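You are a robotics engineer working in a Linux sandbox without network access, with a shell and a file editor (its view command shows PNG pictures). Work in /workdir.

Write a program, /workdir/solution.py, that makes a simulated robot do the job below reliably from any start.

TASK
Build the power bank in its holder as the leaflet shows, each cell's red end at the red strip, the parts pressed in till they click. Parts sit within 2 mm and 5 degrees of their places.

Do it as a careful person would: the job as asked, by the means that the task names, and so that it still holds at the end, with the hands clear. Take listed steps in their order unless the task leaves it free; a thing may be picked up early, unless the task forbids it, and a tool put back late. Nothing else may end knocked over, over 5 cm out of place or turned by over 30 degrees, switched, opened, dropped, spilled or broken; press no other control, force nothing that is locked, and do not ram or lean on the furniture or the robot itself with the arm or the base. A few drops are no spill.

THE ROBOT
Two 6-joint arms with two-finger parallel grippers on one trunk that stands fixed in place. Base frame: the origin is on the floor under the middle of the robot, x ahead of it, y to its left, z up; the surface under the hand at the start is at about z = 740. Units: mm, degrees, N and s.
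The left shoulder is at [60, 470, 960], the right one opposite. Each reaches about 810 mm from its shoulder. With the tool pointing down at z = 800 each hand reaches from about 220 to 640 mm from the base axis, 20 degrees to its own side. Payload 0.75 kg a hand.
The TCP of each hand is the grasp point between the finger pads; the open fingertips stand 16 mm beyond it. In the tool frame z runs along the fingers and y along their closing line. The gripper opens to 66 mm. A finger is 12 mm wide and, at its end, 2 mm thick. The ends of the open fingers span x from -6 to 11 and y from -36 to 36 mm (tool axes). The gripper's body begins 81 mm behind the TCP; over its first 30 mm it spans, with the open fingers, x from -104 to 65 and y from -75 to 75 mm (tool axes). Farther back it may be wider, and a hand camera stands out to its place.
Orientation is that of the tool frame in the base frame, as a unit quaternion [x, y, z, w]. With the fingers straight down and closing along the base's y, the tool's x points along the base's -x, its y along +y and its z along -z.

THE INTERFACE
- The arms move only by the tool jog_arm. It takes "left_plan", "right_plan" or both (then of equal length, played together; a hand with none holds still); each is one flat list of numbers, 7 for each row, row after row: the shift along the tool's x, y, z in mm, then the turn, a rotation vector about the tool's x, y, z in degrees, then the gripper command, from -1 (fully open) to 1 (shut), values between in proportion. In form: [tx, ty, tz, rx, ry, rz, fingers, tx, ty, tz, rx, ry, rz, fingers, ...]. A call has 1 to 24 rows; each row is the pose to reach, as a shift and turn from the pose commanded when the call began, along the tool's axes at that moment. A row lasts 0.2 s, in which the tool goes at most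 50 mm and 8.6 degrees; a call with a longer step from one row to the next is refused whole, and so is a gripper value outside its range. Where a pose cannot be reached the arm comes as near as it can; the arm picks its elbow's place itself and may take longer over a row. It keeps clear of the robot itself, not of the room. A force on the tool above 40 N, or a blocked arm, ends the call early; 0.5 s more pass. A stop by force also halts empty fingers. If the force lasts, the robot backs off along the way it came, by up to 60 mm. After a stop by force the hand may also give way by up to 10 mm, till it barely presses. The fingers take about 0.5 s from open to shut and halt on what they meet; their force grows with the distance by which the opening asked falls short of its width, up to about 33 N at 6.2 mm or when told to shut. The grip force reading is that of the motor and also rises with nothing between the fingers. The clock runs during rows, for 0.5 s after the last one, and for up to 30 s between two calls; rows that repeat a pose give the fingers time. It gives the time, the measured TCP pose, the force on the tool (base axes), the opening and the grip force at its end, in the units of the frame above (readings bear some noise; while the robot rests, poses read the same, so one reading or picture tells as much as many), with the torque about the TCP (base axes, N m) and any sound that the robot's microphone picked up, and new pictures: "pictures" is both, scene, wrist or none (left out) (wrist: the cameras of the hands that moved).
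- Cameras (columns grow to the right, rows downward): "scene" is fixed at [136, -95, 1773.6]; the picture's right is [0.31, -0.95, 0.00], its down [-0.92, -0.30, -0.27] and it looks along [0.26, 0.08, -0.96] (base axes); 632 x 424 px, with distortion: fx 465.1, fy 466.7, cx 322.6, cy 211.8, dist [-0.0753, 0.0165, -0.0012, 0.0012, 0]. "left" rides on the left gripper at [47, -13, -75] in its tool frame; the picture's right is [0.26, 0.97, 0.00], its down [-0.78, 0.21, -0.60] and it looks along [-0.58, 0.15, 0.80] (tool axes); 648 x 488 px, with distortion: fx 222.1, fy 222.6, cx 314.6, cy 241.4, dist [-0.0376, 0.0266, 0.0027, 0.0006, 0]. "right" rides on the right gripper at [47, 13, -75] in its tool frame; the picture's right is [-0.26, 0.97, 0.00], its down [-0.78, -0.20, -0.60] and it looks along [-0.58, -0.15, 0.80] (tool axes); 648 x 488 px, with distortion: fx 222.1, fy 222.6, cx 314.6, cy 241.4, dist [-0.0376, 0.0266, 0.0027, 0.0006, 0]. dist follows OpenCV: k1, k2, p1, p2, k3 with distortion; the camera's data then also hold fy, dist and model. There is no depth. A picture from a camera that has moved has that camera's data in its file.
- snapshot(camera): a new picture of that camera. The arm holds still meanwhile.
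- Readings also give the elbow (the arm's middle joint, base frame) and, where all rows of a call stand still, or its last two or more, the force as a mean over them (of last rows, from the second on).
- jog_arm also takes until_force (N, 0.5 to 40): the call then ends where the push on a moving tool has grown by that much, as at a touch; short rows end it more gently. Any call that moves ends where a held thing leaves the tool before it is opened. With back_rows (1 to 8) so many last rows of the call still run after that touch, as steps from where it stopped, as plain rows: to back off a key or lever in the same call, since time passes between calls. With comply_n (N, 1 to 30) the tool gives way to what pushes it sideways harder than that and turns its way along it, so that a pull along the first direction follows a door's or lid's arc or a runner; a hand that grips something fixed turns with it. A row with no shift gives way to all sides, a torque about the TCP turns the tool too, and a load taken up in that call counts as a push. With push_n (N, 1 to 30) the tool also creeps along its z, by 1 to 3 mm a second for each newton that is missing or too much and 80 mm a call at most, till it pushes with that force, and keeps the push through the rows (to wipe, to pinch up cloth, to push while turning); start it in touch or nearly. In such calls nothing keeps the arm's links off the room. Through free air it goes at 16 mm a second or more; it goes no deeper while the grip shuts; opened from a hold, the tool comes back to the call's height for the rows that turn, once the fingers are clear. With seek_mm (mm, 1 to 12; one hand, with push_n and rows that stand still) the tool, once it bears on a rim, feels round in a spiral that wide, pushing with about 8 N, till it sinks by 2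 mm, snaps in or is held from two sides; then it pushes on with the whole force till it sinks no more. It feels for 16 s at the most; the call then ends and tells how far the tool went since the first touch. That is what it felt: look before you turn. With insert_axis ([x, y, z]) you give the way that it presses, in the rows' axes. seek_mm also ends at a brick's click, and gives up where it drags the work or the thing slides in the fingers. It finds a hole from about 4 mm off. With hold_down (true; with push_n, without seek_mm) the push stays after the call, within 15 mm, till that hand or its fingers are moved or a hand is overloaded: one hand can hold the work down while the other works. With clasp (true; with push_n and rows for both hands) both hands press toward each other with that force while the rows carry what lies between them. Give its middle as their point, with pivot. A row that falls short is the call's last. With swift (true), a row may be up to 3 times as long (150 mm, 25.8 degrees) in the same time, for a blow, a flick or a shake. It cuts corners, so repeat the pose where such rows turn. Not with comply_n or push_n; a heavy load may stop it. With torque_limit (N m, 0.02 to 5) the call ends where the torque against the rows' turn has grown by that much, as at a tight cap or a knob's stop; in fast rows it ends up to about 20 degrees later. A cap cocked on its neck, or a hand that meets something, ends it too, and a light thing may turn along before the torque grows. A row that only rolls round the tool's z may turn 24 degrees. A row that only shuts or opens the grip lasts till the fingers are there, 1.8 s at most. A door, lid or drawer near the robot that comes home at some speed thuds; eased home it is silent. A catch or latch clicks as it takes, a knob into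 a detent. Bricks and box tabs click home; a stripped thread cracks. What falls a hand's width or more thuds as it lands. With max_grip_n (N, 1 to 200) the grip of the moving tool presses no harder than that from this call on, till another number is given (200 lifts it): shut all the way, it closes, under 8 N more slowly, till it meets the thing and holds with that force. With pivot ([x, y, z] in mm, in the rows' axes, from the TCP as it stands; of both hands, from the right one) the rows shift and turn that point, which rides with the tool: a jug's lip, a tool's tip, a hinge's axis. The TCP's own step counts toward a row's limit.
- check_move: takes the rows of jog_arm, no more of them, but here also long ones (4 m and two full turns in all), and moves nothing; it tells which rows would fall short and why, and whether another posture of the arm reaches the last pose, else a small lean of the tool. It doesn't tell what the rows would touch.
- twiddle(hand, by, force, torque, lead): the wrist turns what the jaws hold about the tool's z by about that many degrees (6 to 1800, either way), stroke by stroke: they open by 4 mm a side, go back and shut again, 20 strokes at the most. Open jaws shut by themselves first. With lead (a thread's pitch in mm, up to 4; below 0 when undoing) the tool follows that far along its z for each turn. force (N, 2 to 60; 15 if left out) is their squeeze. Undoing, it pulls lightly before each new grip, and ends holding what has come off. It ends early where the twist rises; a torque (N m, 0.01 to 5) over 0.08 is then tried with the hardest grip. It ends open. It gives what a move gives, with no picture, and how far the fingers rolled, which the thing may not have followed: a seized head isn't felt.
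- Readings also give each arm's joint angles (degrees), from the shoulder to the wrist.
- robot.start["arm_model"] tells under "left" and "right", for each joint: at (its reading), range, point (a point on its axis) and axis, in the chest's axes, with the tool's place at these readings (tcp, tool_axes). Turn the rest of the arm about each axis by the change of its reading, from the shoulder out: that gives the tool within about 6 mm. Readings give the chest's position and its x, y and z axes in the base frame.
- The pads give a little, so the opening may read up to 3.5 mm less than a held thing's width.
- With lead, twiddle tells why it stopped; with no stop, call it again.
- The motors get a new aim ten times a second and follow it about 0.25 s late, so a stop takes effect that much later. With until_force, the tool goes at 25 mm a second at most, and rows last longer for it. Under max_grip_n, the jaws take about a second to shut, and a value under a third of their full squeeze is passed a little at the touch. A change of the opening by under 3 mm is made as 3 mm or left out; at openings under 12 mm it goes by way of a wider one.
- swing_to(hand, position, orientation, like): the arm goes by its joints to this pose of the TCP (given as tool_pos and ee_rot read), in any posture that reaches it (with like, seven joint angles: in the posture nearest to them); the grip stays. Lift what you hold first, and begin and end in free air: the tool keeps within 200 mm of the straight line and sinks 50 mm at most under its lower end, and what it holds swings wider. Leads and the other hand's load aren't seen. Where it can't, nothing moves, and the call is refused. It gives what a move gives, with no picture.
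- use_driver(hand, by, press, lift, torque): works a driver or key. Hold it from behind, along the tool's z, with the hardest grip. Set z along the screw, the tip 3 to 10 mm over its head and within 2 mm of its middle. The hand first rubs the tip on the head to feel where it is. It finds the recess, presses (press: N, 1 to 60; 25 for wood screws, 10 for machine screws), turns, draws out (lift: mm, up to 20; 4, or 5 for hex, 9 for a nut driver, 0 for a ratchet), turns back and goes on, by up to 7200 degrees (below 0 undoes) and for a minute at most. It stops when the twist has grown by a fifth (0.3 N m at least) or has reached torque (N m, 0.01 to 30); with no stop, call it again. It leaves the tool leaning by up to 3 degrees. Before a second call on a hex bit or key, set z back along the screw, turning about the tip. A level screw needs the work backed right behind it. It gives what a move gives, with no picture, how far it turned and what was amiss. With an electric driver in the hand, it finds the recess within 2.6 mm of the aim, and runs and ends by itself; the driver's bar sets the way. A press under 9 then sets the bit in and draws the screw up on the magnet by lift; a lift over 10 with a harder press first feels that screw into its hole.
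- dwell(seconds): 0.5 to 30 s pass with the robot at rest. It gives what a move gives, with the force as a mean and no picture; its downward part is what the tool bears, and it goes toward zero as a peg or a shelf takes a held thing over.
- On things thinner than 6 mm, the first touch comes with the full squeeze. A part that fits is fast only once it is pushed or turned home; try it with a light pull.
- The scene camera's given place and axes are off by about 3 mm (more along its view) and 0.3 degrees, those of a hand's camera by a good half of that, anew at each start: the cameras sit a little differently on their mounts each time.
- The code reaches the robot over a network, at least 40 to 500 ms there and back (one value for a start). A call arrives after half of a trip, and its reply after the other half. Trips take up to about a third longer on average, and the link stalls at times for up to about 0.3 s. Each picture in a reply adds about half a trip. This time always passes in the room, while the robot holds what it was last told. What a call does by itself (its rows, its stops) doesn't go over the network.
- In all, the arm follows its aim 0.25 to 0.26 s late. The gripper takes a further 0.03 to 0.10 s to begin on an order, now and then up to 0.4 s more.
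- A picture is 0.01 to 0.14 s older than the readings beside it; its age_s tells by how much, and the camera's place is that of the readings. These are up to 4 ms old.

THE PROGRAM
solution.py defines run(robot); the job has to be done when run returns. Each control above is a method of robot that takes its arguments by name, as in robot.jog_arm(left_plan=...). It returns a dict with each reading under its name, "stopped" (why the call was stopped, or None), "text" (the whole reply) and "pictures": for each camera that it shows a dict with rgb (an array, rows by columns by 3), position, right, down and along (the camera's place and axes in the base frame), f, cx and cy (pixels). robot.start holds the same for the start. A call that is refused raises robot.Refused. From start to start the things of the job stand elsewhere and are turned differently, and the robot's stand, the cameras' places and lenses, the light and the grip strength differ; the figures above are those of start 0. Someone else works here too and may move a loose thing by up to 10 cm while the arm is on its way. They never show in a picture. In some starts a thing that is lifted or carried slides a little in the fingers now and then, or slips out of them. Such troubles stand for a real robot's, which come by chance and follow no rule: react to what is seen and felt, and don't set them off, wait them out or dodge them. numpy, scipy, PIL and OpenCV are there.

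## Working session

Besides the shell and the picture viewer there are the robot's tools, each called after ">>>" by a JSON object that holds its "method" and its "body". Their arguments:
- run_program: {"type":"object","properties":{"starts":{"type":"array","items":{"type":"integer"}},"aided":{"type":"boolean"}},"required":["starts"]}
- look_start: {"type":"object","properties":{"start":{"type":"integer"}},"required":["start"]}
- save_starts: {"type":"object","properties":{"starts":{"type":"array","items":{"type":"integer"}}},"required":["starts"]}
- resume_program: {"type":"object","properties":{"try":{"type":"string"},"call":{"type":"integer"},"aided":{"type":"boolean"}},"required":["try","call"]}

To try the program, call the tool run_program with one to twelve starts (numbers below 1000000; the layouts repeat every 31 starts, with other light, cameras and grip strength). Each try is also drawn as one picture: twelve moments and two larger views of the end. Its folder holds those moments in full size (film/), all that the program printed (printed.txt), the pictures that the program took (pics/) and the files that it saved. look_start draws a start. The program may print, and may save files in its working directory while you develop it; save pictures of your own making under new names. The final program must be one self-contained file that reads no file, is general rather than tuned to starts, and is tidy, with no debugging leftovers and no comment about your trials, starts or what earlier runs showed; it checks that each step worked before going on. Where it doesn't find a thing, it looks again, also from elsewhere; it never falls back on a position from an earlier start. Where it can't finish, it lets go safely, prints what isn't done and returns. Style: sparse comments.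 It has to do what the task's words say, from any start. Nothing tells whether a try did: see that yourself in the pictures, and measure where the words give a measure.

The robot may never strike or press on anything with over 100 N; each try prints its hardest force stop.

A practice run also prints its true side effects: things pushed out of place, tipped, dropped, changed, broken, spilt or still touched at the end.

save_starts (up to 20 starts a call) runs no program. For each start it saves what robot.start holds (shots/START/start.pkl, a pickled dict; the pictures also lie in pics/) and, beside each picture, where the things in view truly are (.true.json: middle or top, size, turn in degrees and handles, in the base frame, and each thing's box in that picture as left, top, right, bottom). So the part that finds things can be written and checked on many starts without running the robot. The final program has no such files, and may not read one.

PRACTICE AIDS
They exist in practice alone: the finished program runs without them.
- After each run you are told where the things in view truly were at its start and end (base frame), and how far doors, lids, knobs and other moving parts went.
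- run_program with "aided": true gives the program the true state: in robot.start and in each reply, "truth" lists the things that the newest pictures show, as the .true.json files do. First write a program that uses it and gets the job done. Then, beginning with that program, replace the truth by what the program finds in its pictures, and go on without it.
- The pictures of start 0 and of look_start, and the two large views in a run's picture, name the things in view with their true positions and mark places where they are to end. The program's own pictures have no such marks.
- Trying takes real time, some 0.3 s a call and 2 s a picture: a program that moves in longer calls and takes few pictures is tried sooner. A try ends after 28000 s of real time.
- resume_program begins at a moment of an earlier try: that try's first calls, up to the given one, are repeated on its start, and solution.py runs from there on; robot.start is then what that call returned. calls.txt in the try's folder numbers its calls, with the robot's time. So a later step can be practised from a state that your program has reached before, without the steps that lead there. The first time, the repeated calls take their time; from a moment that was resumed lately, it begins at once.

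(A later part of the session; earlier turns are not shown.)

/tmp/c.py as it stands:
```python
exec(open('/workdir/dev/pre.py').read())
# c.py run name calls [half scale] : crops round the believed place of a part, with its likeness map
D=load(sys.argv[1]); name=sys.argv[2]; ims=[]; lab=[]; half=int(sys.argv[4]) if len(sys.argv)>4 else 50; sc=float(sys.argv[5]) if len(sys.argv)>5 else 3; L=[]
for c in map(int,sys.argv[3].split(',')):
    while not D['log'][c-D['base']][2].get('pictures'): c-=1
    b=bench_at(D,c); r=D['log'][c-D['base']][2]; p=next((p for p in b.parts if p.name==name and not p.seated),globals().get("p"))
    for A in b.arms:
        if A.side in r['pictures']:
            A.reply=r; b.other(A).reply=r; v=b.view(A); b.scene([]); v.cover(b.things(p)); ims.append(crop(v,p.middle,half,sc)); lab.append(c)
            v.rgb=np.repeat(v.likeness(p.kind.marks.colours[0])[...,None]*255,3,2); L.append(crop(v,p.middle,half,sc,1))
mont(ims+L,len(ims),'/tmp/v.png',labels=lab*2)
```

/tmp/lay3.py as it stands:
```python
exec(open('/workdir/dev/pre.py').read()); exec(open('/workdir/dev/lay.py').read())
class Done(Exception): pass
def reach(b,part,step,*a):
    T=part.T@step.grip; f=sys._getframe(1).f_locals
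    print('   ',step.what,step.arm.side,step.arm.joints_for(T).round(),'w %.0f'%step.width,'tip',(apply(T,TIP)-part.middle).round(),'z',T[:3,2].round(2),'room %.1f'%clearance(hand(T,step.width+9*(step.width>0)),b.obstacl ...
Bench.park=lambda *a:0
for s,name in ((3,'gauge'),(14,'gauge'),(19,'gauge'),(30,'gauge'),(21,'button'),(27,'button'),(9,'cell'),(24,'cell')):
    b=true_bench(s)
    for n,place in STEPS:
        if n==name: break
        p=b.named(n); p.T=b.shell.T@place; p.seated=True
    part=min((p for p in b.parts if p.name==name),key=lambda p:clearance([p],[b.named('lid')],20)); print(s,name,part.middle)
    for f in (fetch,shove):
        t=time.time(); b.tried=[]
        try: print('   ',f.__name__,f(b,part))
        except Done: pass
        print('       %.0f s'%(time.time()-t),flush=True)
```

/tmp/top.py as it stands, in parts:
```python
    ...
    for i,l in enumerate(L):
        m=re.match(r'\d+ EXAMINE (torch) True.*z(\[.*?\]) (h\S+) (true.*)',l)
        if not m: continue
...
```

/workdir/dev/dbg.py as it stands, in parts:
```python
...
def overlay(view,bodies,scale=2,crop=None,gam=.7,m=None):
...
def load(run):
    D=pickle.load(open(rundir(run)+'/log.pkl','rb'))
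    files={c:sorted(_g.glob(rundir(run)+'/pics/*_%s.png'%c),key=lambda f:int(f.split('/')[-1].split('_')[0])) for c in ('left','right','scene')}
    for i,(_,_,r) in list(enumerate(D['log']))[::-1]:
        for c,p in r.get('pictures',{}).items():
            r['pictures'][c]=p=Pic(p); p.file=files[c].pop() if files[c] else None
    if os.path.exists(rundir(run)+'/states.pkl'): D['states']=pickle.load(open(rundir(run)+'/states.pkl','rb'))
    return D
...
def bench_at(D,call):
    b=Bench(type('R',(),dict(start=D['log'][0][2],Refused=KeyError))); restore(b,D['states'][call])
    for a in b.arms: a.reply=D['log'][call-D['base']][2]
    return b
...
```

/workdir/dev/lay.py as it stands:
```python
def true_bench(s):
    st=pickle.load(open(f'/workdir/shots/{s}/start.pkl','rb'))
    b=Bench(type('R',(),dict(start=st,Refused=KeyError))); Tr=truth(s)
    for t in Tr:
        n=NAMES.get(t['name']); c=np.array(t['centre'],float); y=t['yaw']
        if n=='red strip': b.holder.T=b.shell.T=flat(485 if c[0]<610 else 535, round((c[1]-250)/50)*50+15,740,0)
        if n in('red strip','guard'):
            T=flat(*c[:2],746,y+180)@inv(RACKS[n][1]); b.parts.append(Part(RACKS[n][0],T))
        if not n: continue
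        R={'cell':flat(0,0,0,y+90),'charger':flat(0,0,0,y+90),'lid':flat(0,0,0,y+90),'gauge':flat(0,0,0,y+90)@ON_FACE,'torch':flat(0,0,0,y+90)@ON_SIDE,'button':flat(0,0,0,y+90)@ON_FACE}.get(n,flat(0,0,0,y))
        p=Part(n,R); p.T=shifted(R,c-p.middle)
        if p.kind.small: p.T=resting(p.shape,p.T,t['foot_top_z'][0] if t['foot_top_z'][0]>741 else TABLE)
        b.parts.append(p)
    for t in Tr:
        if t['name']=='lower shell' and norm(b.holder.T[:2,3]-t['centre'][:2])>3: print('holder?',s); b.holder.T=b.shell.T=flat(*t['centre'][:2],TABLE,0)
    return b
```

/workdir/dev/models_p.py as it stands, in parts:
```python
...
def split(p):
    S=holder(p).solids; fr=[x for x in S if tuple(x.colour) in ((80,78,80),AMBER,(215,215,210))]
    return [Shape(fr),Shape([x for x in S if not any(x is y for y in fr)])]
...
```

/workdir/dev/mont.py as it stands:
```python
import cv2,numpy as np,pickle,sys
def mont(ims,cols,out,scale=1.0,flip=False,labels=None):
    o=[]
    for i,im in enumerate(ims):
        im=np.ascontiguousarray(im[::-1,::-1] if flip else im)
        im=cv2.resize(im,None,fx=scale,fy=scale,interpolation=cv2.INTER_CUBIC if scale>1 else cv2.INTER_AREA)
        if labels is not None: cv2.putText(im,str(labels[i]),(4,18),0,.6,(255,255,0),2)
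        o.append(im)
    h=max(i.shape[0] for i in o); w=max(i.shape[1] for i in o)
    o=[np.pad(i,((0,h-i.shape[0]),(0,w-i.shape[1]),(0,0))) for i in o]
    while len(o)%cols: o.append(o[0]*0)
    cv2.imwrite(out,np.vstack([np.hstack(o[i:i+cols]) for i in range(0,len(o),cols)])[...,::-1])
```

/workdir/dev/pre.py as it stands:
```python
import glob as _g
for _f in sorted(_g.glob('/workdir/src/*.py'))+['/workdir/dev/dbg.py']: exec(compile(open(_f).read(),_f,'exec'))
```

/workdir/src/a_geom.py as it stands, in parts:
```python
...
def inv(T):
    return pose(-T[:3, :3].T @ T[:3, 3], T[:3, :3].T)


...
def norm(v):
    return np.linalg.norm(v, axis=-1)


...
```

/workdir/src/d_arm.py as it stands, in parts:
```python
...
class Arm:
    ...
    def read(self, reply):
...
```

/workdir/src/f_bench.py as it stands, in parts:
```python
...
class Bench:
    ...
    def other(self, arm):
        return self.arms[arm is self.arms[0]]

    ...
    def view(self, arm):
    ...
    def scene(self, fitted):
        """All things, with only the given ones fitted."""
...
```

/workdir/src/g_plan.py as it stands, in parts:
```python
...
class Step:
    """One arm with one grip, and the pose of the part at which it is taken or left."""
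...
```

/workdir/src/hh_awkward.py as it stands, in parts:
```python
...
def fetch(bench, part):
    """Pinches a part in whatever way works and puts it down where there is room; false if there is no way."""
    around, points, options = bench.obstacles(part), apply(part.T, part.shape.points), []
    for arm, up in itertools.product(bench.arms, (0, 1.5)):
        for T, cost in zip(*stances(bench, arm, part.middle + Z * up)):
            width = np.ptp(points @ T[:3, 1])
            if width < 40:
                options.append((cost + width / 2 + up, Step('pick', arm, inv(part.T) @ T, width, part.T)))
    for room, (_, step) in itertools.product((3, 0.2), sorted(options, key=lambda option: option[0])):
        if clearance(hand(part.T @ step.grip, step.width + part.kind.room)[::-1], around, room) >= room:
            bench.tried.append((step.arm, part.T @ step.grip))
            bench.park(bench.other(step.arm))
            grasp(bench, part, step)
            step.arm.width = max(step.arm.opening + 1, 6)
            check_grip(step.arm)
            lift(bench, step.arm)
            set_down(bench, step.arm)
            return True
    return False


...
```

```bash
cd /workdir && ./e <<'EOF'
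K='src/hh_awkward.py'
sub(K,'''            width = np.ptp(points @ T[:3, 1])
            if width < 40:
                options.append((cost + width / 2 + up, Step('pick', arm, inv(part.T) @ T, width, part.T)))''',
'''            width, (x, y, z) = np.ptp(points @ T[:3, 1]), np.abs(T[:3, 1] @ part.T[:3, :3])
            if max(x, y, z, np.hypot(x, y) * (part.kind.axis is not None)) > 0.93:  # pinched askew, it would shoot away
                options.append((cost + width / 2 + up, Step('pick', arm, inv(part.T) @ T, width, part.T)))''')
EOF
./mk r1 "loud=0,fails=14" && python /tmp/lay3.py 2>&1 | cut -c1-200
```

```text
3 gauge [644.  -74.  745.4]
    pick right [34. 67. 43.  0. 34. 15.] w 18 tip [0. 0. 0.] z [ 0.49  0.33 -0.81] room 3.3 None
       0 s
    shove right [ 31.  65.  48.  22.  32. 146.] w 0 tip [0. 0. 7.] z [ 0.41  0.48 -0.78] room 6.0 [-37.5  -64.95   0.  ]
       1 s
14 gauge [614.  -45.  745.4]
    pick right [37. 63. 53. -0. 25.  0.] w 30 tip [0. 0. 0.] z [ 0.5   0.38 -0.78] room 5.8 None
       0 s
    shove right [ 34.  64.  48.  19.  35. 149.] w 0 tip [0. 0. 7.] z [ 0.36  0.47 -0.81] room 6.0 [-51.96 -30.     0.  ]
       1 s
19 gauge [624.  -18.  745.4]
    fetch False
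       0 s
    shove right [39. 67. 43.  0. 27. 15.] w 0 tip [0. 0. 7.] z [ 0.52  0.42 -0.74] room 4.3 [ -7.5  -12.99   0.  ]
       1 s
30 gauge [642.   64.  745.4]
    pick left [-38.  68.  43.  21.  34. -32.] w 21 tip [0. 0. 0.] z [ 0.59 -0.21 -0.78] room 3.3 None
       0 s
    shove left [-31.  65.  48. -26.  29.  37.] w 0 tip [0. 0. 7.] z [ 0.43 -0.51 -0.74] room 6.0 [-37.5   64.95   0.  ]
       1 s
21 button [625.   34.  744.5]
    pick left [-41.  69.  40.  20.  35. -46.] w 14 tip [0. 0. 0.] z [ 0.58 -0.24 -0.78] room 3.6 None
       0 s
    shove left [-38.  65.  49.  -0.  24.   0.] w 0 tip [ 0. -0.  6.] z [ 0.53 -0.41 -0.74] room 6.0 [ 0. 45.  0.]
       1 s
27 button [652.  -74.  744.5]
    pick right [ 30.  68.  43.  21.  33. 147.] w 17 tip [0. 0. 0.] z [ 0.41  0.47 -0.78] room 5.2 None
       0 s
    shove right [ 30.  66.  46.  26.  30. -37.] w 0 tip [ 0. -0.  6.] z [ 0.44  0.5  -0.74] room 5.4 [-37.5  -64.95   0.  ]
       1 s
9 cell [322.  35. 749.]
    pick left [ -52.   42.   88.  -23.   46. -112.] w 67 tip [ 0. -0.  0.] z [-0.15 -0.27 -0.95] room 3.2 None
       10 s
    shove left [ -58.   35.  102.  -21.   30. -128.] w 0 tip [-40.   5.  -2.] z [-0.01 -0.31 -0.95] room 4.6 [74.99  1.31 -0.  ]
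       17 s
24 cell [417. 156. 749.]
    pick left [ -41.   40.   88.    0.   52. -105.] w 66 tip [0. 0. 0.] z [ 0.  0. -1.] room 3.3 None
       6 s
    shove left [ -36.   31.  109.  -22.   32. -111.] w 0 tip [-35.  21.  -2.] z [ 0.01 -0.26 -0.97] room 6.0 [ 27.82 -11.24  -0.  ]
       9 s
```

```bash
cd /workdir && cat dev/r5.py; grep -n "DONE" runs/067_start19/trace.txt runs/067_start2/trace.txt; ./mk r5 "sts=[('067_start19',114),('067_start2',128)],steps=[2],loud=2,fails=4"
```

```text
def run(robot):
    robot=Rec(robot); VERB[0]=CFG.get('v',2); LOUD[0]=CFG.get('loud',1)
    try:
        t=robot.start['t']; best=None
        for name,call in CFG['sts']:
            D=pickle.load(open(glob.glob('/workdir/runs/'+name)[0]+'/log.pkl','rb')); r=D['log'][call-D['base']][2]
            d=norm(np.subtract(r['left_tool_pos'],robot.start['left_tool_pos']))+norm(np.subtract(r['right_tool_pos'],robot.start['right_tool_pos']))+abs(r['t']-t)/10
            if best is None or d<best[0]: best=d,name,call
        b=resumed(robot,*best[1:])
        exec(CFG.get('pre',''))
        for k in CFG['steps']: put_in(b,*STEPS[k])
        if CFG.get('withdraw'): withdraw(b)
    except GiveUp as e: say(0,'GIVEUP',e)
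    except Exception: crash()
    finally: finish()
runs/067_start19/trace.txt:28:70 DONE charger
runs/067_start19/trace.txt:53:114 DONE torch
runs/067_start2/trace.txt:28:71 DONE charger
runs/067_start2/trace.txt:55:123 DONE torch
```

```bash
cd /workdir && ./mk r5 "sts=[('067_start19',114),('067_start2',123)],steps=[2],loud=2,fails=4"
```

```text
(no output)
```

>>> {"method": "resume_program", "body": {"try": "067_start19", "call": 114, "aided": true}}

```text
start 19: the program ran to its end; ended at 470 s after 68 calls; force stops 0; side effects: none; picture: runs/068_start19/film.png
truly, at the start (base frame, mm): red contact strip middle [628.0, 200.0, 754.0], turned -90.0 degrees; white contact strip middle [582.0, 200.0, 754.0], turned -90.0 degrees; protection board middle [575.0, -238.0, 754.0], turned -101.0 degrees; round cell middle [319.0, 236.0, 749.0], turned 88.0 degrees; round cell middle [290.0, 102.0, 749.0], turned 46.0 degrees; round cell middle [478.0, 79.0, 749.0], turned 108.0 degrees; round cell middle [510.0, 305.0, 749.0], turned 102.0 degrees; round cell middle [503.0, 200.0, 755.0], turned -90.0 degrees; round cell middle [503.0, 146.0, 755.0], turned 90.0 degrees; charger board middle [532.0, -314.0, 759.0], turned -105.0 degrees; charge gauge middle [624.0, -18.0, 745.0], turned 68.0 degrees; power button middle [604.0, -180.0, 744.0], turned 73.0 degrees; torch module middle [474.0, -81.0, 745.0], turned -107.0 degrees; upper shell middle [370.0, -13.0, 767.0], turned -82.0 degrees; lower shell middle [535.0, -35.0, 762.0], turned -90.0 degrees; parts board middle [497.0, -258.0, 747.0], turned -101.0 degrees
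truly, at the end (base frame, mm): red contact strip middle [628.0, 200.0, 754.0], turned -90.0 degrees; white contact strip middle [582.0, 200.0, 754.0], turned -90.0 degrees; protection board middle [574.0, -238.0, 754.0], turned -101.0 degrees; round cell middle [319.0, 236.0, 749.0], turned 88.0 degrees; round cell middle [290.0, 102.0, 749.0], turned 46.0 degrees; round cell middle [478.0, 79.0, 749.0], turned 108.0 degrees; round cell middle [510.0, 305.0, 749.0], turned 102.0 degrees; round cell middle [503.0, 200.0, 755.0], turned -90.0 degrees; round cell middle [503.0, 146.0, 755.0], turned 90.0 degrees; charger board middle [535.0, -106.0, 762.0], turned -90.0 degrees; charge gauge middle [535.0, -98.0, 768.0], turned -89.0 degrees; upper shell middle [370.0, -12.0, 767.0], turned -82.0 degrees; lower shell middle [535.0, -35.0, 762.0], turned -90.0 degrees; parts board middle [497.0, -258.0, 747.0], turned -101.0 degrees; parts board middle [370.0, -12.0, 756.0], turned -80.0 degrees; thumb nut middle [450.0, 495.0, 758.0], turned -90.0 degrees
8 745] t90 y68 740-751
118 PLAN gauge None
118 FETCH False
119  refit [ 1.1  0.8 -0.8] [-0.  0.  0.] sc 1.03 sh 0.84 [618.6 -17.1 744.6] z[-0.38 -0.93  0.  ] h-22 true [624 -18 745] t90 y68 740-751
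120  refit [-0.1  0.1 -0.6] [-0.  0. -0.] sc 1.10 sh 0.89 [618.5 -17.  743.9] z[-0.38 -0.93  0.  ] h-22 true [624 -18 745] t90 y68 740-751
130 SHOVE True [  1. -89.  -1.]
132  look [ 0.22  0.08 -0.97] 132
133  look [ 0.07 -0.01 -1.  ] 126
134  look [ 0.23  0.73 -0.64] 124
134 EXAMINE gauge True [ 617.7 -120.   745.4] z[-0.46 -0.89  0.  ] h-28 true [ 625 -119  745] t90 y63 740-751
134 PLAN gauge pick:r/24@0 rest:r/24@0 pick:r/54@0 seat:r/36@0
136  refit [ 1.4  1.1 -1.1] [ 0. -0. -0.] sc 1.10 sh 0.75 [ 619.1 -118.9  744.3] z[-0.46 -0.89  0.  ] h-28 true [ 625 -119  745] t90 y63 740-751
137  refit [-0.2  0.5 -0.7] [0. 0. 0.] sc 1.20 sh 0.85 [ 618.9 -118.4  743.6] z[-0.46 -0.89 -0.  ] h-27 true [ 625 -119  745] t90 y63 740-751
146  hold d [ 0. -0.  0.] [0. 0. 0.] sh 0.91 op 24.8 true [ 626 -119  780] t90 y-173 775-786
146  picked
146 PLAN gauge rest:r/24@0 pick:r/54@0 seat:r/36@0
147  bearing True [-0.8  0.9  1.5] sh 1.00 rel [-161.7   56.2   32.4] [83.9 36.1 38.8] sh 0.77 true [380 -48 794] t89 y154 788-799
151 PLAN gauge pick:r/54@0 seat:r/36@0
153  refit [-0.9  0.1  0.7] [-1.  1.  1.] sc 1.10 sh 0.88 [374.5 -45.6 778.1] z[ 0.75 -0.66  0.  ] h49 true [382 -47 779] t90 y-66 773-784
154  refit [ 0.1 -0.4  0.1] [-0. -0.  0.] sc 0.93 sh 0.90 [374.6 -46.  778.1] z[ 0.76 -0.66  0.  ] h49 true [382 -47 779] t90 y-66 773-784
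160  hold d [0.  0.3 0. ] [ 0. -0. -0.] sh 0.78 op 24.8 true [383 -46 811] t90 y-9 805-816
160  picked
160 PLAN gauge seat:r/36@0
162  hold d [ 0.1 -0.3  0. ] [ 0. -0. -0.] sh 0.86 op 24.8 true [ 535 -100  790] t1 y-90 782-799
162  bearing True [-0.3  0.7  1.2] sh 0.83 rel [-0.8 -1.6 20.4] [-0.1  1.  -0.3] sh 0.86 true [ 535 -100  790] t1 y-90 782-799
163  bearing True [ 0.3 -0.1 -0.1] sh 0.85 rel [-1.3  0.4  8.1] [-0.1  0.5 -0.1] sh 0.85 true [534 -98 778] t1 y-90 770-786
167  bearing True [0.1 0.3 0. ] sh 0.84 rel [0.8 0.6 5.8] [-0.2 -0.   0.2] sh 0.84 true [536 -98 776] t0 y-90 767-784
173  load False 1 [ 0.1  1.3 -2.2] [-3.3, -2.7, 6.3] 
174  bearing True [-0.4 -0.3  0.1] sh 0.82 rel [ 0.1  0.4 -0.6] [0.  0.1 0.2] sh 0.84 true [536 -98 769] t0 y-89 761-778
174  touch [0.2 0.3 0. ] ends [ 0.2  0.4 -0. ] [0.2 0.3 0. ] true [536 -98 769] t0 y-89 761-778
178  load True 3 [-0.5 -0.6 -1.4] [5.8, 2.3, 22.7] 
182 DONE gauge
steps ga182 | calls 182 cpu 10
```

>>> {"method": "resume_program", "body": {"try": "067_start2", "call": 123, "aided": true}}

```text
start 2: the program ran to its end; ended at 446 s after 48 calls; force stops 0; side effects: none; picture: runs/069_start2/film.png
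truly, at the start (base frame, mm): red contact strip middle [659.0, 247.0, 754.0], turned -90.0 degrees; white contact strip middle [613.0, 247.0, 754.0], turned -90.0 degrees; protection board middle [656.0, -185.0, 754.0], turned -93.0 degrees; round cell middle [400.0, 313.0, 755.0], turned 149.0 degrees; round cell middle [467.0, 223.0, 757.0], turned 153.0 degrees; round cell middle [331.0, 217.0, 749.0], turned -171.0 degrees; round cell middle [535.0, 302.0, 755.0], turned -90.0 degrees; round cell middle [534.0, 248.0, 755.0], turned -90.0 degrees; round cell middle [547.0, 165.0, 755.0], turned 79.0 degrees; charger board middle [625.0, -267.0, 759.0], turned -96.0 degrees; charge gauge middle [409.0, -277.0, 745.0], turned -107.0 degrees; power button middle [553.0, -198.0, 750.0], turned 138.0 degrees; torch module middle [544.0, -158.0, 751.0], turned -173.0 degrees; upper shell middle [359.0, 29.0, 767.0], turned -95.0 degrees; parts board middle [359.0, 29.0, 756.0], turned -93.0 degrees; lower shell middle [535.0, 15.0, 762.0], turned -90.0 degrees
truly, at the end (base frame, mm): red contact strip middle [659.0, 247.0, 754.0], turned -90.0 degrees; white contact strip middle [613.0, 247.0, 754.0], turned -90.0 degrees; protection board middle [656.0, -185.0, 754.0], turned -93.0 degrees; round cell middle [400.0, 313.0, 755.0], turned 149.0 degrees; round cell middle [467.0, 223.0, 757.0], turned 153.0 degrees; round cell middle [331.0, 217.0, 749.0], turned -171.0 degrees; round cell middle [535.0, 302.0, 755.0], turned -90.0 degrees; round cell middle [534.0, 248.0, 755.0], turned -90.0 degrees; round cell middle [547.0, 165.0, 755.0], turned 79.0 degrees; charger board middle [535.0, -56.0, 762.0], turned -90.0 degrees; charge gauge middle [535.0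, -48.0, 768.0], turned -90.0 degrees; power button middle [553.0, -198.0, 751.0], turned 88.0 degrees; torch module middle [561.0, -60.0, 767.0], turned 90.0 degrees; upper shell middle [359.0, 29.0, 767.0], turned -95.0 degrees; lower shell middle [535.0, 15.0, 762.0], turned -90.0 degrees; parts board middle [582.0, -217.0, 747.0], turned -93.0 degrees
124  look [-0.22  0.11 -0.97] 111
125  look [ 0.02 -0.29 -0.96] 124
127  look [ 0.15  0.64 -0.75] 126
129  look [ 0.6  -0.15 -0.78] 125
131  look [-0.24  0.24 -0.94] 125
131 EXAMINE gauge True [ 406.8 -278.6  745.4] z[0.3  0.95 0.  ] h163 true [ 409 -277  745] t90 y-107 740-751
131 PLAN gauge pick:r/42@0 rest:r/48@0 pick:r/24@-0 seat:r/24@-0
132  refit [ 0.4 -0.7 -0.9] [ 0. -0.  1.] sc 1.20 sh 0.90 [ 407.2 -279.2  744.5] z[0.29 0.96 0.  ] h163 true [ 409 -277  745] t90 y-107 740-751
133  refit [0.4 0.4 0.8] [-0. -0.  0.] sc 1.22 sh 0.91 [ 407.5 -278.9  745.3] z[0.29 0.96 0.  ] h163 true [ 409 -277  745] t90 y-107 740-751
138  hold d [-0.2  0.  -0.1] [ 0. -0.  0.] sh 0.74 op 24.8 true [ 410 -276  780] t90 y141 775-786
138  picked
138 PLAN gauge rest:r/48@0 pick:r/24@-0 seat:r/24@-0
139  bearing True [-0.2  1.   1.7] sh 1.00 rel [-176.3   92.3   25.3] [-0.5  0.6 35.2] sh 0.88 true [358  44 793] t1 y-55 785-802
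143 PLAN gauge pick:r/25@-0 seat:r/24@-0
146  refit [-0.1  0.6  0.2] [-1.  1.  0.] sc 0.56 sh 0.73 [359.6  44.1 781.3] z[-0. -0.  1.] h35 true [361  44 781] t0 y-55 773-790
147  refit [-0.2 -0.3  0.3] [-0.  0.  0.] sc 0.75 sh 0.79 [359.4  43.8 781.6] z[0. 0. 1.] h35 true [361  44 781] t0 y-55 773-790
156  hold d [ 0.2 -0.2  0.1] [0. 0. 0.] sh 0.78 op 9.9 true [361  46 817] t1 y-55 809-826
156  picked
156 PLAN gauge seat:r/24@-0
157  hold d [-0.2 -0.1 -0.1] [ 0. -0. -0.] sh 0.76 op 9.9 true [535 -51 795] t0 y-90 787-804
157  bearing True [0.  0.3 0.6] sh 0.69 rel [ 0.4 -2.6 25. ] [-0.1 -0.2  0.1] sh 0.75 true [535 -51 795] t0 y-90 787-804
158  bearing True [-0.  -0.   0.2] sh 0.70 rel [-0.6  1.   9.7] [ 0.2 -0.5 -0. ] sh 0.82 true [534 -48 780] t1 y-90 772-788
161  bearing True [-0.1  0.1  0.2] sh 0.73 rel [-0.3  0.4  4.6] [-0.3 -0.2 -0.1] sh 0.86 true [535 -48 775] t0 y-90 766-783
164  load False 1 [ 0.   0.4 -1. ] [0.1, 1.9, 9.0] 
165  bearing True [-0.5 -0.2 -0. ] sh 0.72 rel [ 0.4  0.3 -1. ] [-0.1  0.3  0.1] sh 0.92 true [536 -48 769] t1 y-89 761-778
165  touch [0.4 0.2 0. ] ends [0.4 0.2 0.1] [ 0.4  0.2 -0.1] true [536 -48 769] t1 y-89 761-778
167  load True 1 [-0.2  0.  -0.9] [0.7, 2.5, 11.6] 
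171 DONE gauge
steps ga171 | calls 171 cpu 6
```

```bash
cd /workdir && sed -n '/^12[0-9] /,/^16[0-9] /p' runs/067_start9/trace.txt | cut -c1-200 | head -40; echo ....; sed -n '/^2[2-9][0-9] /p' runs/067_start9/trace.txt | grep -v look | cut -c1-180 | head -60
```

```text
120  look [ 0.58 -0.22 -0.78] 125
122  look [-0.21  0.26 -0.94] 125
122 EXAMINE gauge True [ 442.2 -315.2  751.4] z[ 0.38  0.93 -0.  ] h158 true [ 432 -317  751] t90 y-135 746-757
122 PLAN gauge pick:r/0@0 rest:r/0@0 pick:r/54@0 seat:r/36@0
125  refit [0.2 0.7 0.1] [ 0. -0.  0.] sc 0.81 sh 0.61 [ 442.3 -314.5  751.5] z[0.37 0.93 0.  ] h-22 true [ 432 -317  751] t90 y-135 746-757
126  refit [ 0.1 -0.2 -0.2] [-0. -0. -0.] sc 0.59 sh 0.59 [ 442.5 -314.7  751.3] z[ 0.38  0.92 -0.  ] h-22 true [ 432 -317  751] t90 y-135 746-757
130 SETBACK in find_hold the gauge is not seen in the fingers
133 PLAN gauge rest:r/0@0 pick:r/54@0 seat:r/36@0
135  bearing True [0.2 0.  1.9] sh 0.97 rel [-166.4    7.2   33.6] [80.  50.6 49.3] sh 0.40 true [326 -92 794] t90 y-92 788-799
139 PLAN gauge pick:r/54@0 seat:r/36@0
141  refit [0.6 1.5 0.4] [-0.  0.  0.] sc 1.04 sh 0.82 [335.3 -88.5 778. ] z[ 0.9  -0.44 -0.  ] h64 true [327 -91 779] t90 y-69 773-784
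142  refit [ 0.5 -0.9  0.7] [-0. -0. -0.] sc 0.89 sh 0.86 [335.8 -89.4 778.6] z[ 0.9  -0.44 -0.  ] h64 true [327 -91 779] t90 y-69 773-784
146  hold d [ 0. -0.  0.] [ 0.  0. -0.] sh 0.65 op 24.8 true [326 -92 814] t90 y42 808-819
146  picked
146 PLAN gauge seat:r/36@-0
148  hold d [0.3 0.  0.1] [-0.  0. -0.] sh 0.87 op 24.8 true [484 -98 791] t1 y-90 783-800
148  bearing True [-0.7  2.2  0.2] sh 0.86 rel [-1.3  1.7 21.7] [-0.1 -0.4  0.4] sh 0.88 true [484 -98 791] t1 y-90 783-800
149  bearing True [-0.1 -0.2  0.3] sh 0.84 rel [-0.8  0.5 10.6] [ 0.   0.1 -0.1] sh 0.85 true [485 -99 780] t1 y-90 772-788
151  bearing True [ 0.1  0.2 -0. ] sh 0.83 rel [0.5 0.5 4.6] [ 0.2  0.2 -0.3] sh 0.86 true [486 -99 774] t1 y-90 766-783
154  load False 1 [ 0.   0.7 -0.1] [-7.0, -4.9, 10.2] 
155  bearing True [-0.5 -0.9 -0. ] sh 0.82 rel [0.5 0.6 0.8] [ 0.4 -0.1 -0.3] sh 0.86 true [486 -98 770] t0 y-90 762-779
155  touch [0.5 0.6 0.8] ends [0.5 0.5 0.8] [0.5 0.6 0.7] true [486 -98 770] t0 y-90 762-779
159  load True 3 [-0.7 -0.7 -2.5] [-5.2, -4.9, 29.8] 
163 DONE gauge
....
225  load False 1 [-1.1 -1.5 -2.3] [-2.8, -3.0, 6.3] 
226  bearing True [-0.1  0.1  0.4] sh 0.72 rel [-0.1 -0.7 -1.4] [-0.1  0.2  0. ] sh 0.84 true [460 -99 768] t180 y123 760-777
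226  touch [-0.4 -0.7  0. ] ends [-0.4 -0.7  0. ] [-0.4 -0.7 -0. ] true [460 -99 768] t180 y123 760-777
231  load False 4 [ 0.4  0.7 -0.2] [-4.4, -1.7, 34.7] stopped in row 3 (right hand): the force on the tool passed its limit at 40 N (the readings are from after the stop); the comm
232  bearing True [0.2 0.  0.1] sh 0.76 rel [1.  1.5 9.7] [ 0.1 -0.1  0. ] sh 0.75 true [461 -97 778] t180 y123 770-787
236  bearing True [-0.2  0.3 -0.5] sh 0.74 rel [0.  2.4 7.6] [ 0.4 -0.4 -0. ] sh 0.73 true [460 -97 776] t179 y123 768-785
242  load False 1 [-0.3 -0.7 -2.2] [-7.1, -12.5, 7.5] 
243  bearing True [ 0.4 -0.2  0.5] sh 0.73 rel [-0.5 -0.3  0.3] [ 0.1  0.1 -0. ] sh 0.78 true [460 -99 769] t180 y123 760-777
243  touch [-0.5 -0.3  0.3] ends [-0.5 -0.3  0.3] [-0.5 -0.3  0.3] true [460 -99 769] t180 y123 760-777
247  load False 3 [ 0.8  0.4 -0.6] [1.1, 3.8, 28.7] stopped in row 3 (right hand): the force on the tool passed its limit at 40 N (the readings are from after the stop); the comman
248 SETBACK in seat the button does not go in
251 PLAN button rest:r/36@0 pick:r/54@0 rest:r/36@0 pick:r/54@0 seat:r/36@0
253  bearing True [-0.7  0.9  1.7] sh 0.97 rel [-150.3   49.4   14.9] [-1.5  1.  -0. ] sh 0.85 true [310 -49 784] t179 y-23 776-793
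257 PLAN button pick:r/54@0 rest:r/36@0 pick:r/54@0 seat:r/36@0
259  refit [-0.4  0.3  0.4] [-0. -0. -0.] sc 1.25 sh 0.88 [322.8 -43.  781. ] z[-0. -0. -1.] h-116 true [316 -46 782] t180 y-24 773-790
260  refit [ 0.2 -0.3  0.4] [ 0.  0. -0.] sc 1.28 sh 0.88 [323.1 -43.3 781.4] z[-0.  0. -1.] h-116 true [316 -46 782] t180 y-24 773-790
269  hold d [ 0.3 -0.2  0.1] [ 0. -0.  0.] sh 0.75 op 7.5 true [315 -46 817] t178 y-24 809-826
269  picked
269 PLAN button rest:r/36@0 pick:r/54@0 seat:r/36@0
270  bearing True [ 0.6 -0.5  0.5] sh 0.99 rel [-142.1    6.6   10.6] [-65.8 -60.6  -0. ] sh 0.63 true [324 -97 788] t91 y32 783-793
274 PLAN button pick:r/48@0 seat:r/42@0
275  refit [ 0.2 -0.1  0.7] [0. 0. 0.] sc 1.20 sh 0.85 [332.3 -94.6 777.3] z[ 0.7  -0.71 -0.  ] h44 true [324 -97 778] t90 y-137 773-783
276  refit [ 0.  -1.1  0.9] [-0.  0. -0.] sc 1.22 sh 0.82 [332.3 -95.6 778.2] z[ 0.7  -0.72 -0.  ] h44 true [324 -97 778] t90 y-137 773-783
280  hold d [0.1 0.1 0. ] [ 0. -0.  0.] sh 0.48 op 7.6 true [326 -96 817] t90 y-137 812-822
280  picked
280 PLAN button seat:r/42@0
282  hold d [ 0.2 -0.1  0.1] [ 0. -0. -0.] sh 0.80 op 7.6 true [459 -97 794] t1 y-81 786-803
282  bearing True [-0.8  1.9  0.7] sh 0.85 rel [-1.1  2.4 23.5] [ 0.6 -0.6  0. ] sh 0.82 true [459 -97 794] t1 y-81 786-803
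283  bearing True [ 0.5 -0.   0.1] sh 0.86 rel [-0.4 -0.8  8.8] [-0.2 -0.1 -0. ] sh 0.80 true [ 460 -100  780] t0 y-82 771-788
286  bearing True [-0.1  0.4 -0.1] sh 0.87 rel [-0.1  0.2  4.3] [ 0. -0. -0.] sh 0.74 true [460 -99 775] t0 y-81 767-784
289  load False 1 [ 1.2  0.5 -0.2] [-5.1, -3.2, 7.5] 
290  bearing True [-0.1  0.4  0.3] sh 0.86 rel [ 0.5  0.8 -1.3] [-0.   0.2  0. ] sh 0.76 true [461 -99 769] t0 y-82 761-778
290  touch [0.7 0.4 0. ] ends [ 0.7  0.4 -0. ] [0.7 0.4 0. ] true [461 -99 769] t0 y-82 761-778
292  load True 1 [-0.3  0.1 -0.8] [-0.5, -3.1, 13.5] 
296 DONE button
298 EXAMINE guard True [ 555.1 -242.8  754.1] z[0.   0.01 1.  ] h90 true [ 546 -247  754] t0 y-91 746-763
298 PLAN guard pick:r/8@0 seat:r/8@0
299  refit [ 1.3  0.7 -0. ] [ 0. -0. -0.] sc 0.53 sh 0.61 [ 556.3 -242.1  754.1] z[0.   0.01 1.  ] h-91 true [ 546 -247  754] t0 y-91 746-763
```

```bash
cd /workdir && sed -n '/^2[5-9][0-9] /p' runs/067_start24/trace.txt | cut -c1-180 | sed -n 1,40p; echo ....; sed -n '/^3[89][0-9] /p;/^4[0-2][0-9] /p' runs/067_start9/trace.txt | cut -c1-180 | head -40; sed -i 's/EXAMINE (torch) True/EXAMINE (gauge) True/' /tmp/top.py; python /tmp/top.py 067_start9 2>&1 | cut -c1-200 | head -3
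```

```text
250  bearing True [0.  0.4 0.4] sh 0.79 rel [-0.2 -0.9  3.1] [-0.2 -0.1 -0. ] sh 0.86 true [510   0 774] t1 y-75 766-783
256  load False 1 [ 0.7  1.6 -1.5] [-6.7, -8.5, 6.7] 
257  bearing True [-0.2 -0.1 -0.1] sh 0.79 rel [ 0.6  0.8 -1. ] [ 0.  0. -0.] sh 0.82 true [511   1 770] t1 y-75 762-778
257  touch [0.7 0.7 0. ] ends [ 0.6  0.7 -0. ] [0.7 0.7 0. ] true [511   1 770] t1 y-75 762-778
259  load True 1 [-1.3 -0.3 -1.8] [-2.8, -2.9, 8.3] 
263 DONE button
265  look [ 0.64 -0.11 -0.76] 122
265 EXAMINE guard True [ 605.3 -153.6  754. ] z[-0. -0.  1.] h74 true [ 606 -150  755] t0 y-105 746-763
265 PLAN guard pick:r/40@-23 seat:r/40@-23
266  refit [ 0.1 -0.2 -0.1] [-0.  0. -0.] sc 0.39 sh 0.55 [ 605.3 -153.8  753.9] z[-0. -0.  1.] h74 true [ 606 -150  755] t0 y-105 746-763
266 SETBACK in pick the guard is not where it was
271  look [ 0.66 -0.12 -0.74] 119
271 EXAMINE guard True [ 605.3 -153.6  754.2] z[0.   0.01 1.  ] h74 true [ 606 -150  755] t0 y-105 746-763
271 PLAN guard pick:r/40@-23 seat:r/40@-23
272  refit [-0.  -0.3 -0.1] [-0.  0.  0.] sc 0.38 sh 0.54 [ 605.3 -153.9  754. ] z[0.   0.01 1.  ] h74 true [ 606 -150  755] t0 y-105 746-763
272 SETBACK in pick the guard is not where it was
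277  look [ 0.66 -0.11 -0.74] 120
277 EXAMINE guard True [ 605.2 -153.7  754. ] z[0. 0. 1.] h74 true [ 606 -150  755] t0 y-105 746-763
277 PLAN guard pick:r/40@-23 seat:r/40@-23
279  refit [-0.2  0.3  0.2] [ 0. -0. -0.] sc 0.74 sh 0.57 [ 605.  -153.4  754.2] z[0. 0. 1.] h74 true [ 606 -150  755] t0 y-105 746-763
280  refit [-0.3 -0.1 -0.3] [-0.  0. -0.] sc 0.72 sh 0.53 [ 604.8 -153.5  753.9] z[0. 0. 1.] h74 true [ 606 -150  755] t0 y-105 746-763
286  hold d [-0.  -0.1 -0. ] [ 0.3 -0.  -0. ] sh 0.60 op 1.5 true [ 605 -150  788] t0 y-105 779-796
286  picked
286 PLAN guard seat:r/40@-24
288  hold d [-0.  -0.1 -0. ] [ 0.2 -0.   0. ] sh 0.72 op 1.5 true [534  14 797] t0 y180 788-806
288  bearing True [0.6 0.  0.4] sh 0.80 rel [-0.2 -1.6 30.3] [-0.4  0.5 -0.6] sh 0.68 true [534  14 797] t0 y180 788-806
290  bearing True [-1.4 -2.8  2.8] sh 0.82 
291  hold d [ 0.5  0.  -0.5] [-0.2 -0.8  0.1] sh 0.79 op 1.5 true [534  15 797] t0 y180 789-806
293  bearing True [ 0.2  0.5 -0.3] sh 0.78 rel [ 0.4  0.6 17.8] [ 0.3  0.1 -0.8] sh 0.71 true [535  16 784] t1 y-180 776-793
296  bearing True [-0.2 -0.   0.2] sh 0.79 rel [-0.  -0.1 11.8] [-0.1  0.5 -0.8] sh 0.77 true [535  16 779] t1 y-180 770-787
299  load False 1 [ 0.3  0.5 -0.1] [-3.2, -1.9, 7.2] 
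....
380  load False 1 [ 0.  -0.1  0.1] [-2.3, 0.6, 6.9] 
382  bearing True [-0.2 -0.7 -0.1] sh 0.81 rel [0.6 0.1 0.5] [ 0.3 -0.4 -0.2] sh 0.93 true [520 -14 767] t1 y-90 758-775
382  touch [0.6 0.1 0.5] ends [0.8 0.1 0.8] [0.4 0.1 0.1] true [520 -14 767] t1 y-90 758-775
384  load False 1 [ 0.1 -0.2 -0. ] [-10.0, 6.2, 13.1] 
390  look [ 0.62 -0.02 -0.78] 130
390  confirmed 0.91 true [520 -15 767] t0 y-90 758-775
390 DONE red strip
392  look [ 0.69  0.07 -0.72] 134
392 EXAMINE white strip True [538.1 190.2 754.1] z[ 0. -0.  1.] h93 true [532 186 754] t10 y-88 746-763
392 PLAN white strip pick:l/24@0 seat:l/24@0
393  refit [ 2.  -0.1 -0.1] [-0. -0.  0.] sc 0.79 sh 0.80 [540.1 190.1 754. ] z[ 0. -0.  1.] h-87 true [532 186 754] t10 y-88 746-763
394  refit [-0.4  0.1  0. ] [0. 0. 0.] sc 0.88 sh 0.86 [539.7 190.2 754. ] z[ 0. -0.  1.] h-87 true [532 186 754] t10 y-88 746-763
398  hold d [ 0.   0.7 -0. ] [-0.4  0.  -0.2] sh 0.65 op 0.8 true [532 183 793] t1 y-88 783-802
398  picked
398 PLAN white strip seat:l/24@0
399  hold d [ 0.  -0.1 -0. ] [0.6 0.  0.2] sh 0.80 op 0.8 true [452 -18 806] t1 y-90 797-815
399  bearing True [-0.7 -0.4  0.7] sh 0.78 rel [-0.  -1.7 32.2] [-0.3 -1.  -0.3] sh 0.80 true [452 -18 806] t1 y-90 797-815
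401  bearing True [2.8 0.4 0.9] sh 0.84 
402  hold d [ 4.8 -0.6 -3.7] [-0.4 -0.5 -0.2] sh 0.90 op 0.8 true [452 -19 805] t1 y-90 796-814
402 SETBACK in seat the white strip has shifted in the fingers
407 PLAN white strip pass:l/25@-3 seat:r/32@44
411  refit [ 1.8  2.2 -0.1] [ 0. -0.  1.] sc 0.88 sh 0.84 [372.  -66.5 857.3] z[ 0.01 -0.    1.  ] h-29 true [363 -71 856] t1 y-30 846-866
412  refit [-0.1 -0.5 -0.1] [-0. -0. -0.] sc 0.90 sh 0.84 [371.9 -66.9 857.2] z[ 0.01 -0.    1.  ] h-29 true [363 -71 856] t1 y-30 846-866
420  hold d [-0.   0.5  0. ] [ 1.1 -0.   0.7] sh 0.71 op 0.8 true [362 -69 860] t1 y-30 850-870
420  picked
420 PLAN white strip seat:r/32@44
421  hold d [-0.   0.2  0. ] [-0.3 -0.  -0.3] sh 0.88 op 0.8 true [449 -12 795] t2 y-90 785-805
421  bearing True [-0.6  1.3  0.2] sh 0.88 rel [-1.9  1.7 31.4] [ 0.2 -0.1  0. ] sh 0.89 true [449 -12 795] t2 y-90 785-805
423  bearing True [ 0.4 -0.  -0.7] sh 0.90 
424  hold d [-3.6 -0.7  4.8] [-0.7  0.7 -0.4] sh 0.78 op 0.8 true [447 -13 793] t1 y-90 783-803
426  bearing True [-0.2 -0.5  0.2] sh 0.90 rel [ 1.1  1.4 17.6] [ 0.6 -0.2 -0. ] sh 0.92 true [452 -13 784] t0 y-90 775-793
067_start9 gauge [115, 116, 118, 120, 122] True was [ 0.38  0.93 -0.  ] now [ 0.4  0.9 -0. ] 68 751] t90 y-135 746-757 own [-0.  -0.   0.1 -0.  -0. ] other max -0.0 scores 5.67 5.34
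Traceback (most recent call last):
  File "/tmp/top.py", line 26, in <module>
```

```bash
cd /workdir && rm -f /tmp/v.png; python /tmp/c.py 067_start9 gauge 115,116,118,120,122,126 45 2.8
```

```text
(no output)
```

View /tmp/v.png

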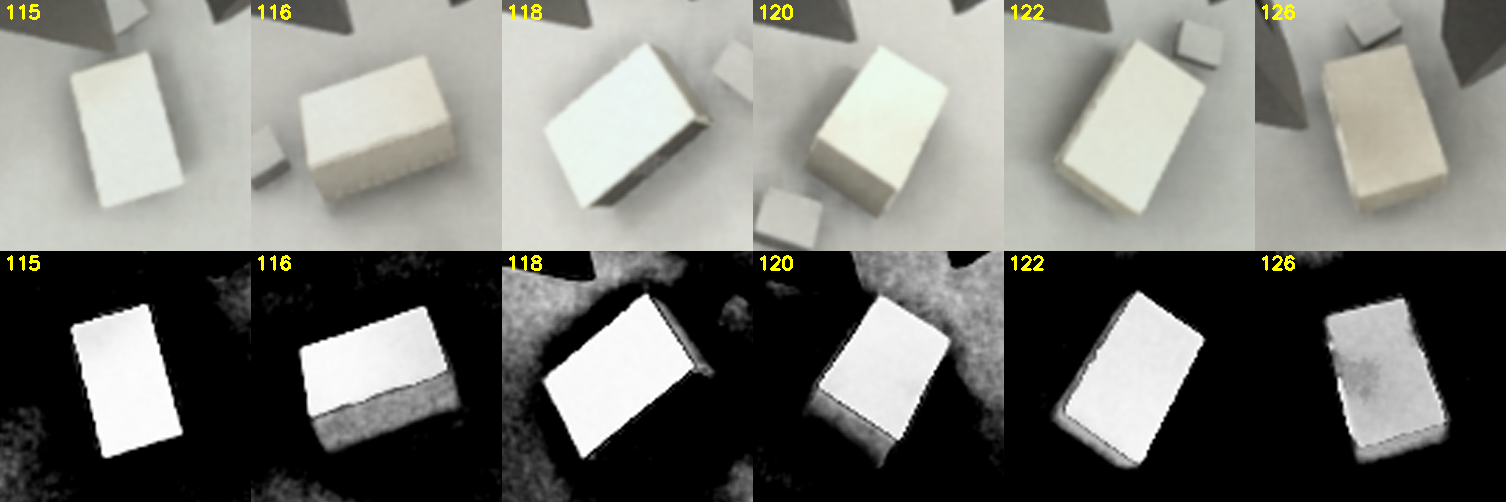

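```bash
cd /workdir && cat dev/dbg.py | head -60; cat > /tmp/o.py <<'EOF'
exec(open('/workdir/dev/pre.py').read())
# o.py name half scale run:call ... : overlay of believed pose
name=sys.argv[1]; half=int(sys.argv[2]); sc=float(sys.argv[3]); ims=[]; lab=[]; DS={}
for a in sys.argv[4:]:
    run,cs=a.split(':'); D=load(run)
    for c in map(int,cs.split(',')):
        k=c
        while not D['log'][k-D['base']][2].get('pictures'): k-=1
        b=bench_at(D,c); r=D['log'][k-D['base']][2]; b.scene([])
        for A in b.arms:
            if A.side in r['pictures']:
                p=A.held or min((p for p in b.parts if p.name==name),key=lambda p:norm(p.middle-A.tip)+999*p.seated)
                A.reply=r; b.other(A).reply=r; v=b.view(A); ims.append(overlay(v,[p],sc,(p.middle,int(2*half*sc),int(2*half*sc)))); lab.append('%s %d'%(run[4:],c))
mont(ims,min(len(ims),4),'/tmp/v.png',labels=lab)
EOF
rm -f /tmp/v.png; python /tmp/o.py gauge 50 3.5 067_start9:126,130,133,135
```

```text
import sys,pickle,time; sys.path.insert(0,'/workdir/dev')
from mont import mont
import numpy as np, cv2
np.set_printoptions(precision=2,suppress=True,linewidth=200)
def overlay(view,bodies,scale=2,crop=None,gam=.7,m=None):
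    im=(255*(view.rgb.clip(0,255)/255.)**gam).astype(np.uint8)
    im=cv2.resize(im,None,fx=scale,fy=scale,interpolation=cv2.INTER_CUBIC)
    if m is None: m=view.edge_points(bodies,3000); good=np.ones(len(m['n']),bool)
    else: good=m['good']
    px=(view.pixels(m['n'])+.5)*scale-.5
    for p,g in zip(px,good): cv2.circle(im,tuple(int(round(v*16)) for v in p),8,(255,255,0) if g else (255,0,255),-1,cv2.LINE_8,4)
    if crop is not None:
        c,w,h=crop; c=view.project(c)*scale; x=int(np.clip(c[0]-w/2,0,im.shape[1]-w)); y=int(np.clip(c[1]-h/2,0,im.shape[0]-h)); im=im[y:y+h,x:x+w]
    return im
def paramfit(build,p,keys,fits,pick,prior=2.0):
    """one Gauss-Newton step on shape parameters with the fits' freedoms eliminated; build(p)->list of shapes, pick(body)->index or None"""
    base=build(p); D=[]
    for k in keys:
        q=type(p)(p); q[k]+=1e-3; D.append([(a.points-b.points)/1e-3 for a,b in zip(build(q),base)])
    H=np.eye(len(keys))/prior**2; g=np.zeros(len(keys))
    for fit in fits:
        Js,Ks,r,w=[],[],[],[]
        for m in fit.matches:
            K=np.zeros((len(m['J']),len(keys)))
            for b,body in enumerate(m['bodies']):
                j=pick(body)
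                if j is None: continue
                i=m['body']==b; s=body.shape; e=m['edge'][i]; u=(s.span[e,0]+(s.span[e,1]-s.span[e,0])*m['u'][i])[:,None]
                for k in range(len(keys)):
                    d=D[k][j][s.ends[e,0]]*(1-u)+D[k][j][s.ends[e,1]]*u
                    K[i,k]=((d@body.T[:3,:3].T)*m['pull'][i]).sum(1)
            ww=m['quality']*np.exp(-.5*(m['miss']/1.0)**2); t=ww.sum(1)
            Js.append(m['J']);Ks.append(K);r.append((ww*m['miss']).sum(1)/(t+1e-9));w.append(m['weight']*t/(t+.15))
        if not Js: continue
        J,K,r,w=map(np.concatenate,(Js,Ks,r,w))
        A=(J.T*w)@J+np.eye(J.shape[1]); B=(J.T*w)@K
        H+=(K.T*w)@K-B.T@np.linalg.solve(A,B); g+=(K.T*w)@r-B.T@np.linalg.solve(A,(J.T*w)@r-fit.theta)
    d=np.linalg.solve(H,g)
    for k,v in zip(keys,d): p[k]=float(p[k]+v)
    return dict(zip(keys,np.sqrt(np.diag(np.linalg.inv(H)))))
def show(p,sd=None): print(','.join(f'{k}={v:.2f}'+(f'[{sd[k]:.1f}]' if sd and sd.get(k,0)>.1 else '') for k,v in p.items()))
def crop(view,c,half,scale,gam=.8):
    p=view.project(np.array(c,float)); M=np.array([[-scale,0,(p[0]+half)*scale],[0,-scale,(p[1]+half)*scale]])
    return cv2.warpAffine((255*(view.rgb.clip(0,255)/255.)**gam).astype(np.uint8),M,(int(2*half*scale),)*2,flags=cv2.INTER_CUBIC)
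class P(dict):
    __getattr__=dict.__getitem__
def arm_of(reply,side):
    class R: start=reply
    return Arm(R,side)
def replay_aims(D,side):
    """yields (index,name,q before,q,aim,previous row's aim)"""
    A=arm_of(D['log'][0][2],side); T=linkage(A.shoulder,A.q)[2]
    for i,(n,k,r) in enumerate(D['log']):
        if n=='swing_to' and k['hand']==side: prev=T; T=pose(k['position'],Rotation.from_quat(k['orientation']).as_matrix())
        elif n=='jog_arm' and side+'_plan' in k:
            rows=np.reshape(k[side+'_plan'],(-1,7)); Ts=[T]+[T@pose(x[:3],turn(x[3:6])) for x in rows]; T=Ts[-1]
            prev=next((t for t in Ts[::-1] if max(gap(t,T))>1e-3),T)
        else: continue
        q0=A.q; A.read(r); yield i,n,q0,A.q,angles(A.shoulder,T),angles(A.shoulder,prev)
        if r['stopped']: T=linkage(A.shoulder,A.q)[2]Traceback (most recent call last):
  File "/tmp/o.py", line 13, in <module>
    A.reply=r; b.other(A).reply=r; v=b.view(A); ims.append(overlay(v,[p],sc,(p.middle,int(2*half*sc),int(2*half*sc)))); lab.append('%s %d'%(run[4:],c))
                                                           ~~~~~~~^^^^^^^^^^^^^^^^^^^^^^^^^^^^^^^^^^^^^^^^^^^^^^^^^^^
  File "/workdir/dev/dbg.py", line 8, in overlay
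    if m is None: m=view.edge_points(bodies,3000); good=np.ones(len(m['n']),bool)
                    ~~~~~~~~~~~~~~~~^^^^^^^^^^^^^
  File "/workdir/src/c_vision.py", line 142, in edge_points
    found = np.vstack(found)
    return _nx.concatenate(arrs, 0, dtype=dtype, casting=casting)
           ~~~~~~~~~~~~~~~^^^^^^^^^^^^^^^^^^^^^^^^^^^^^^^^^^^^^^^
ValueError: need at least one array to concatenate
```

View /tmp/v.png

```text
The path /tmp/v.png does not exist. Please provide a valid path.
```

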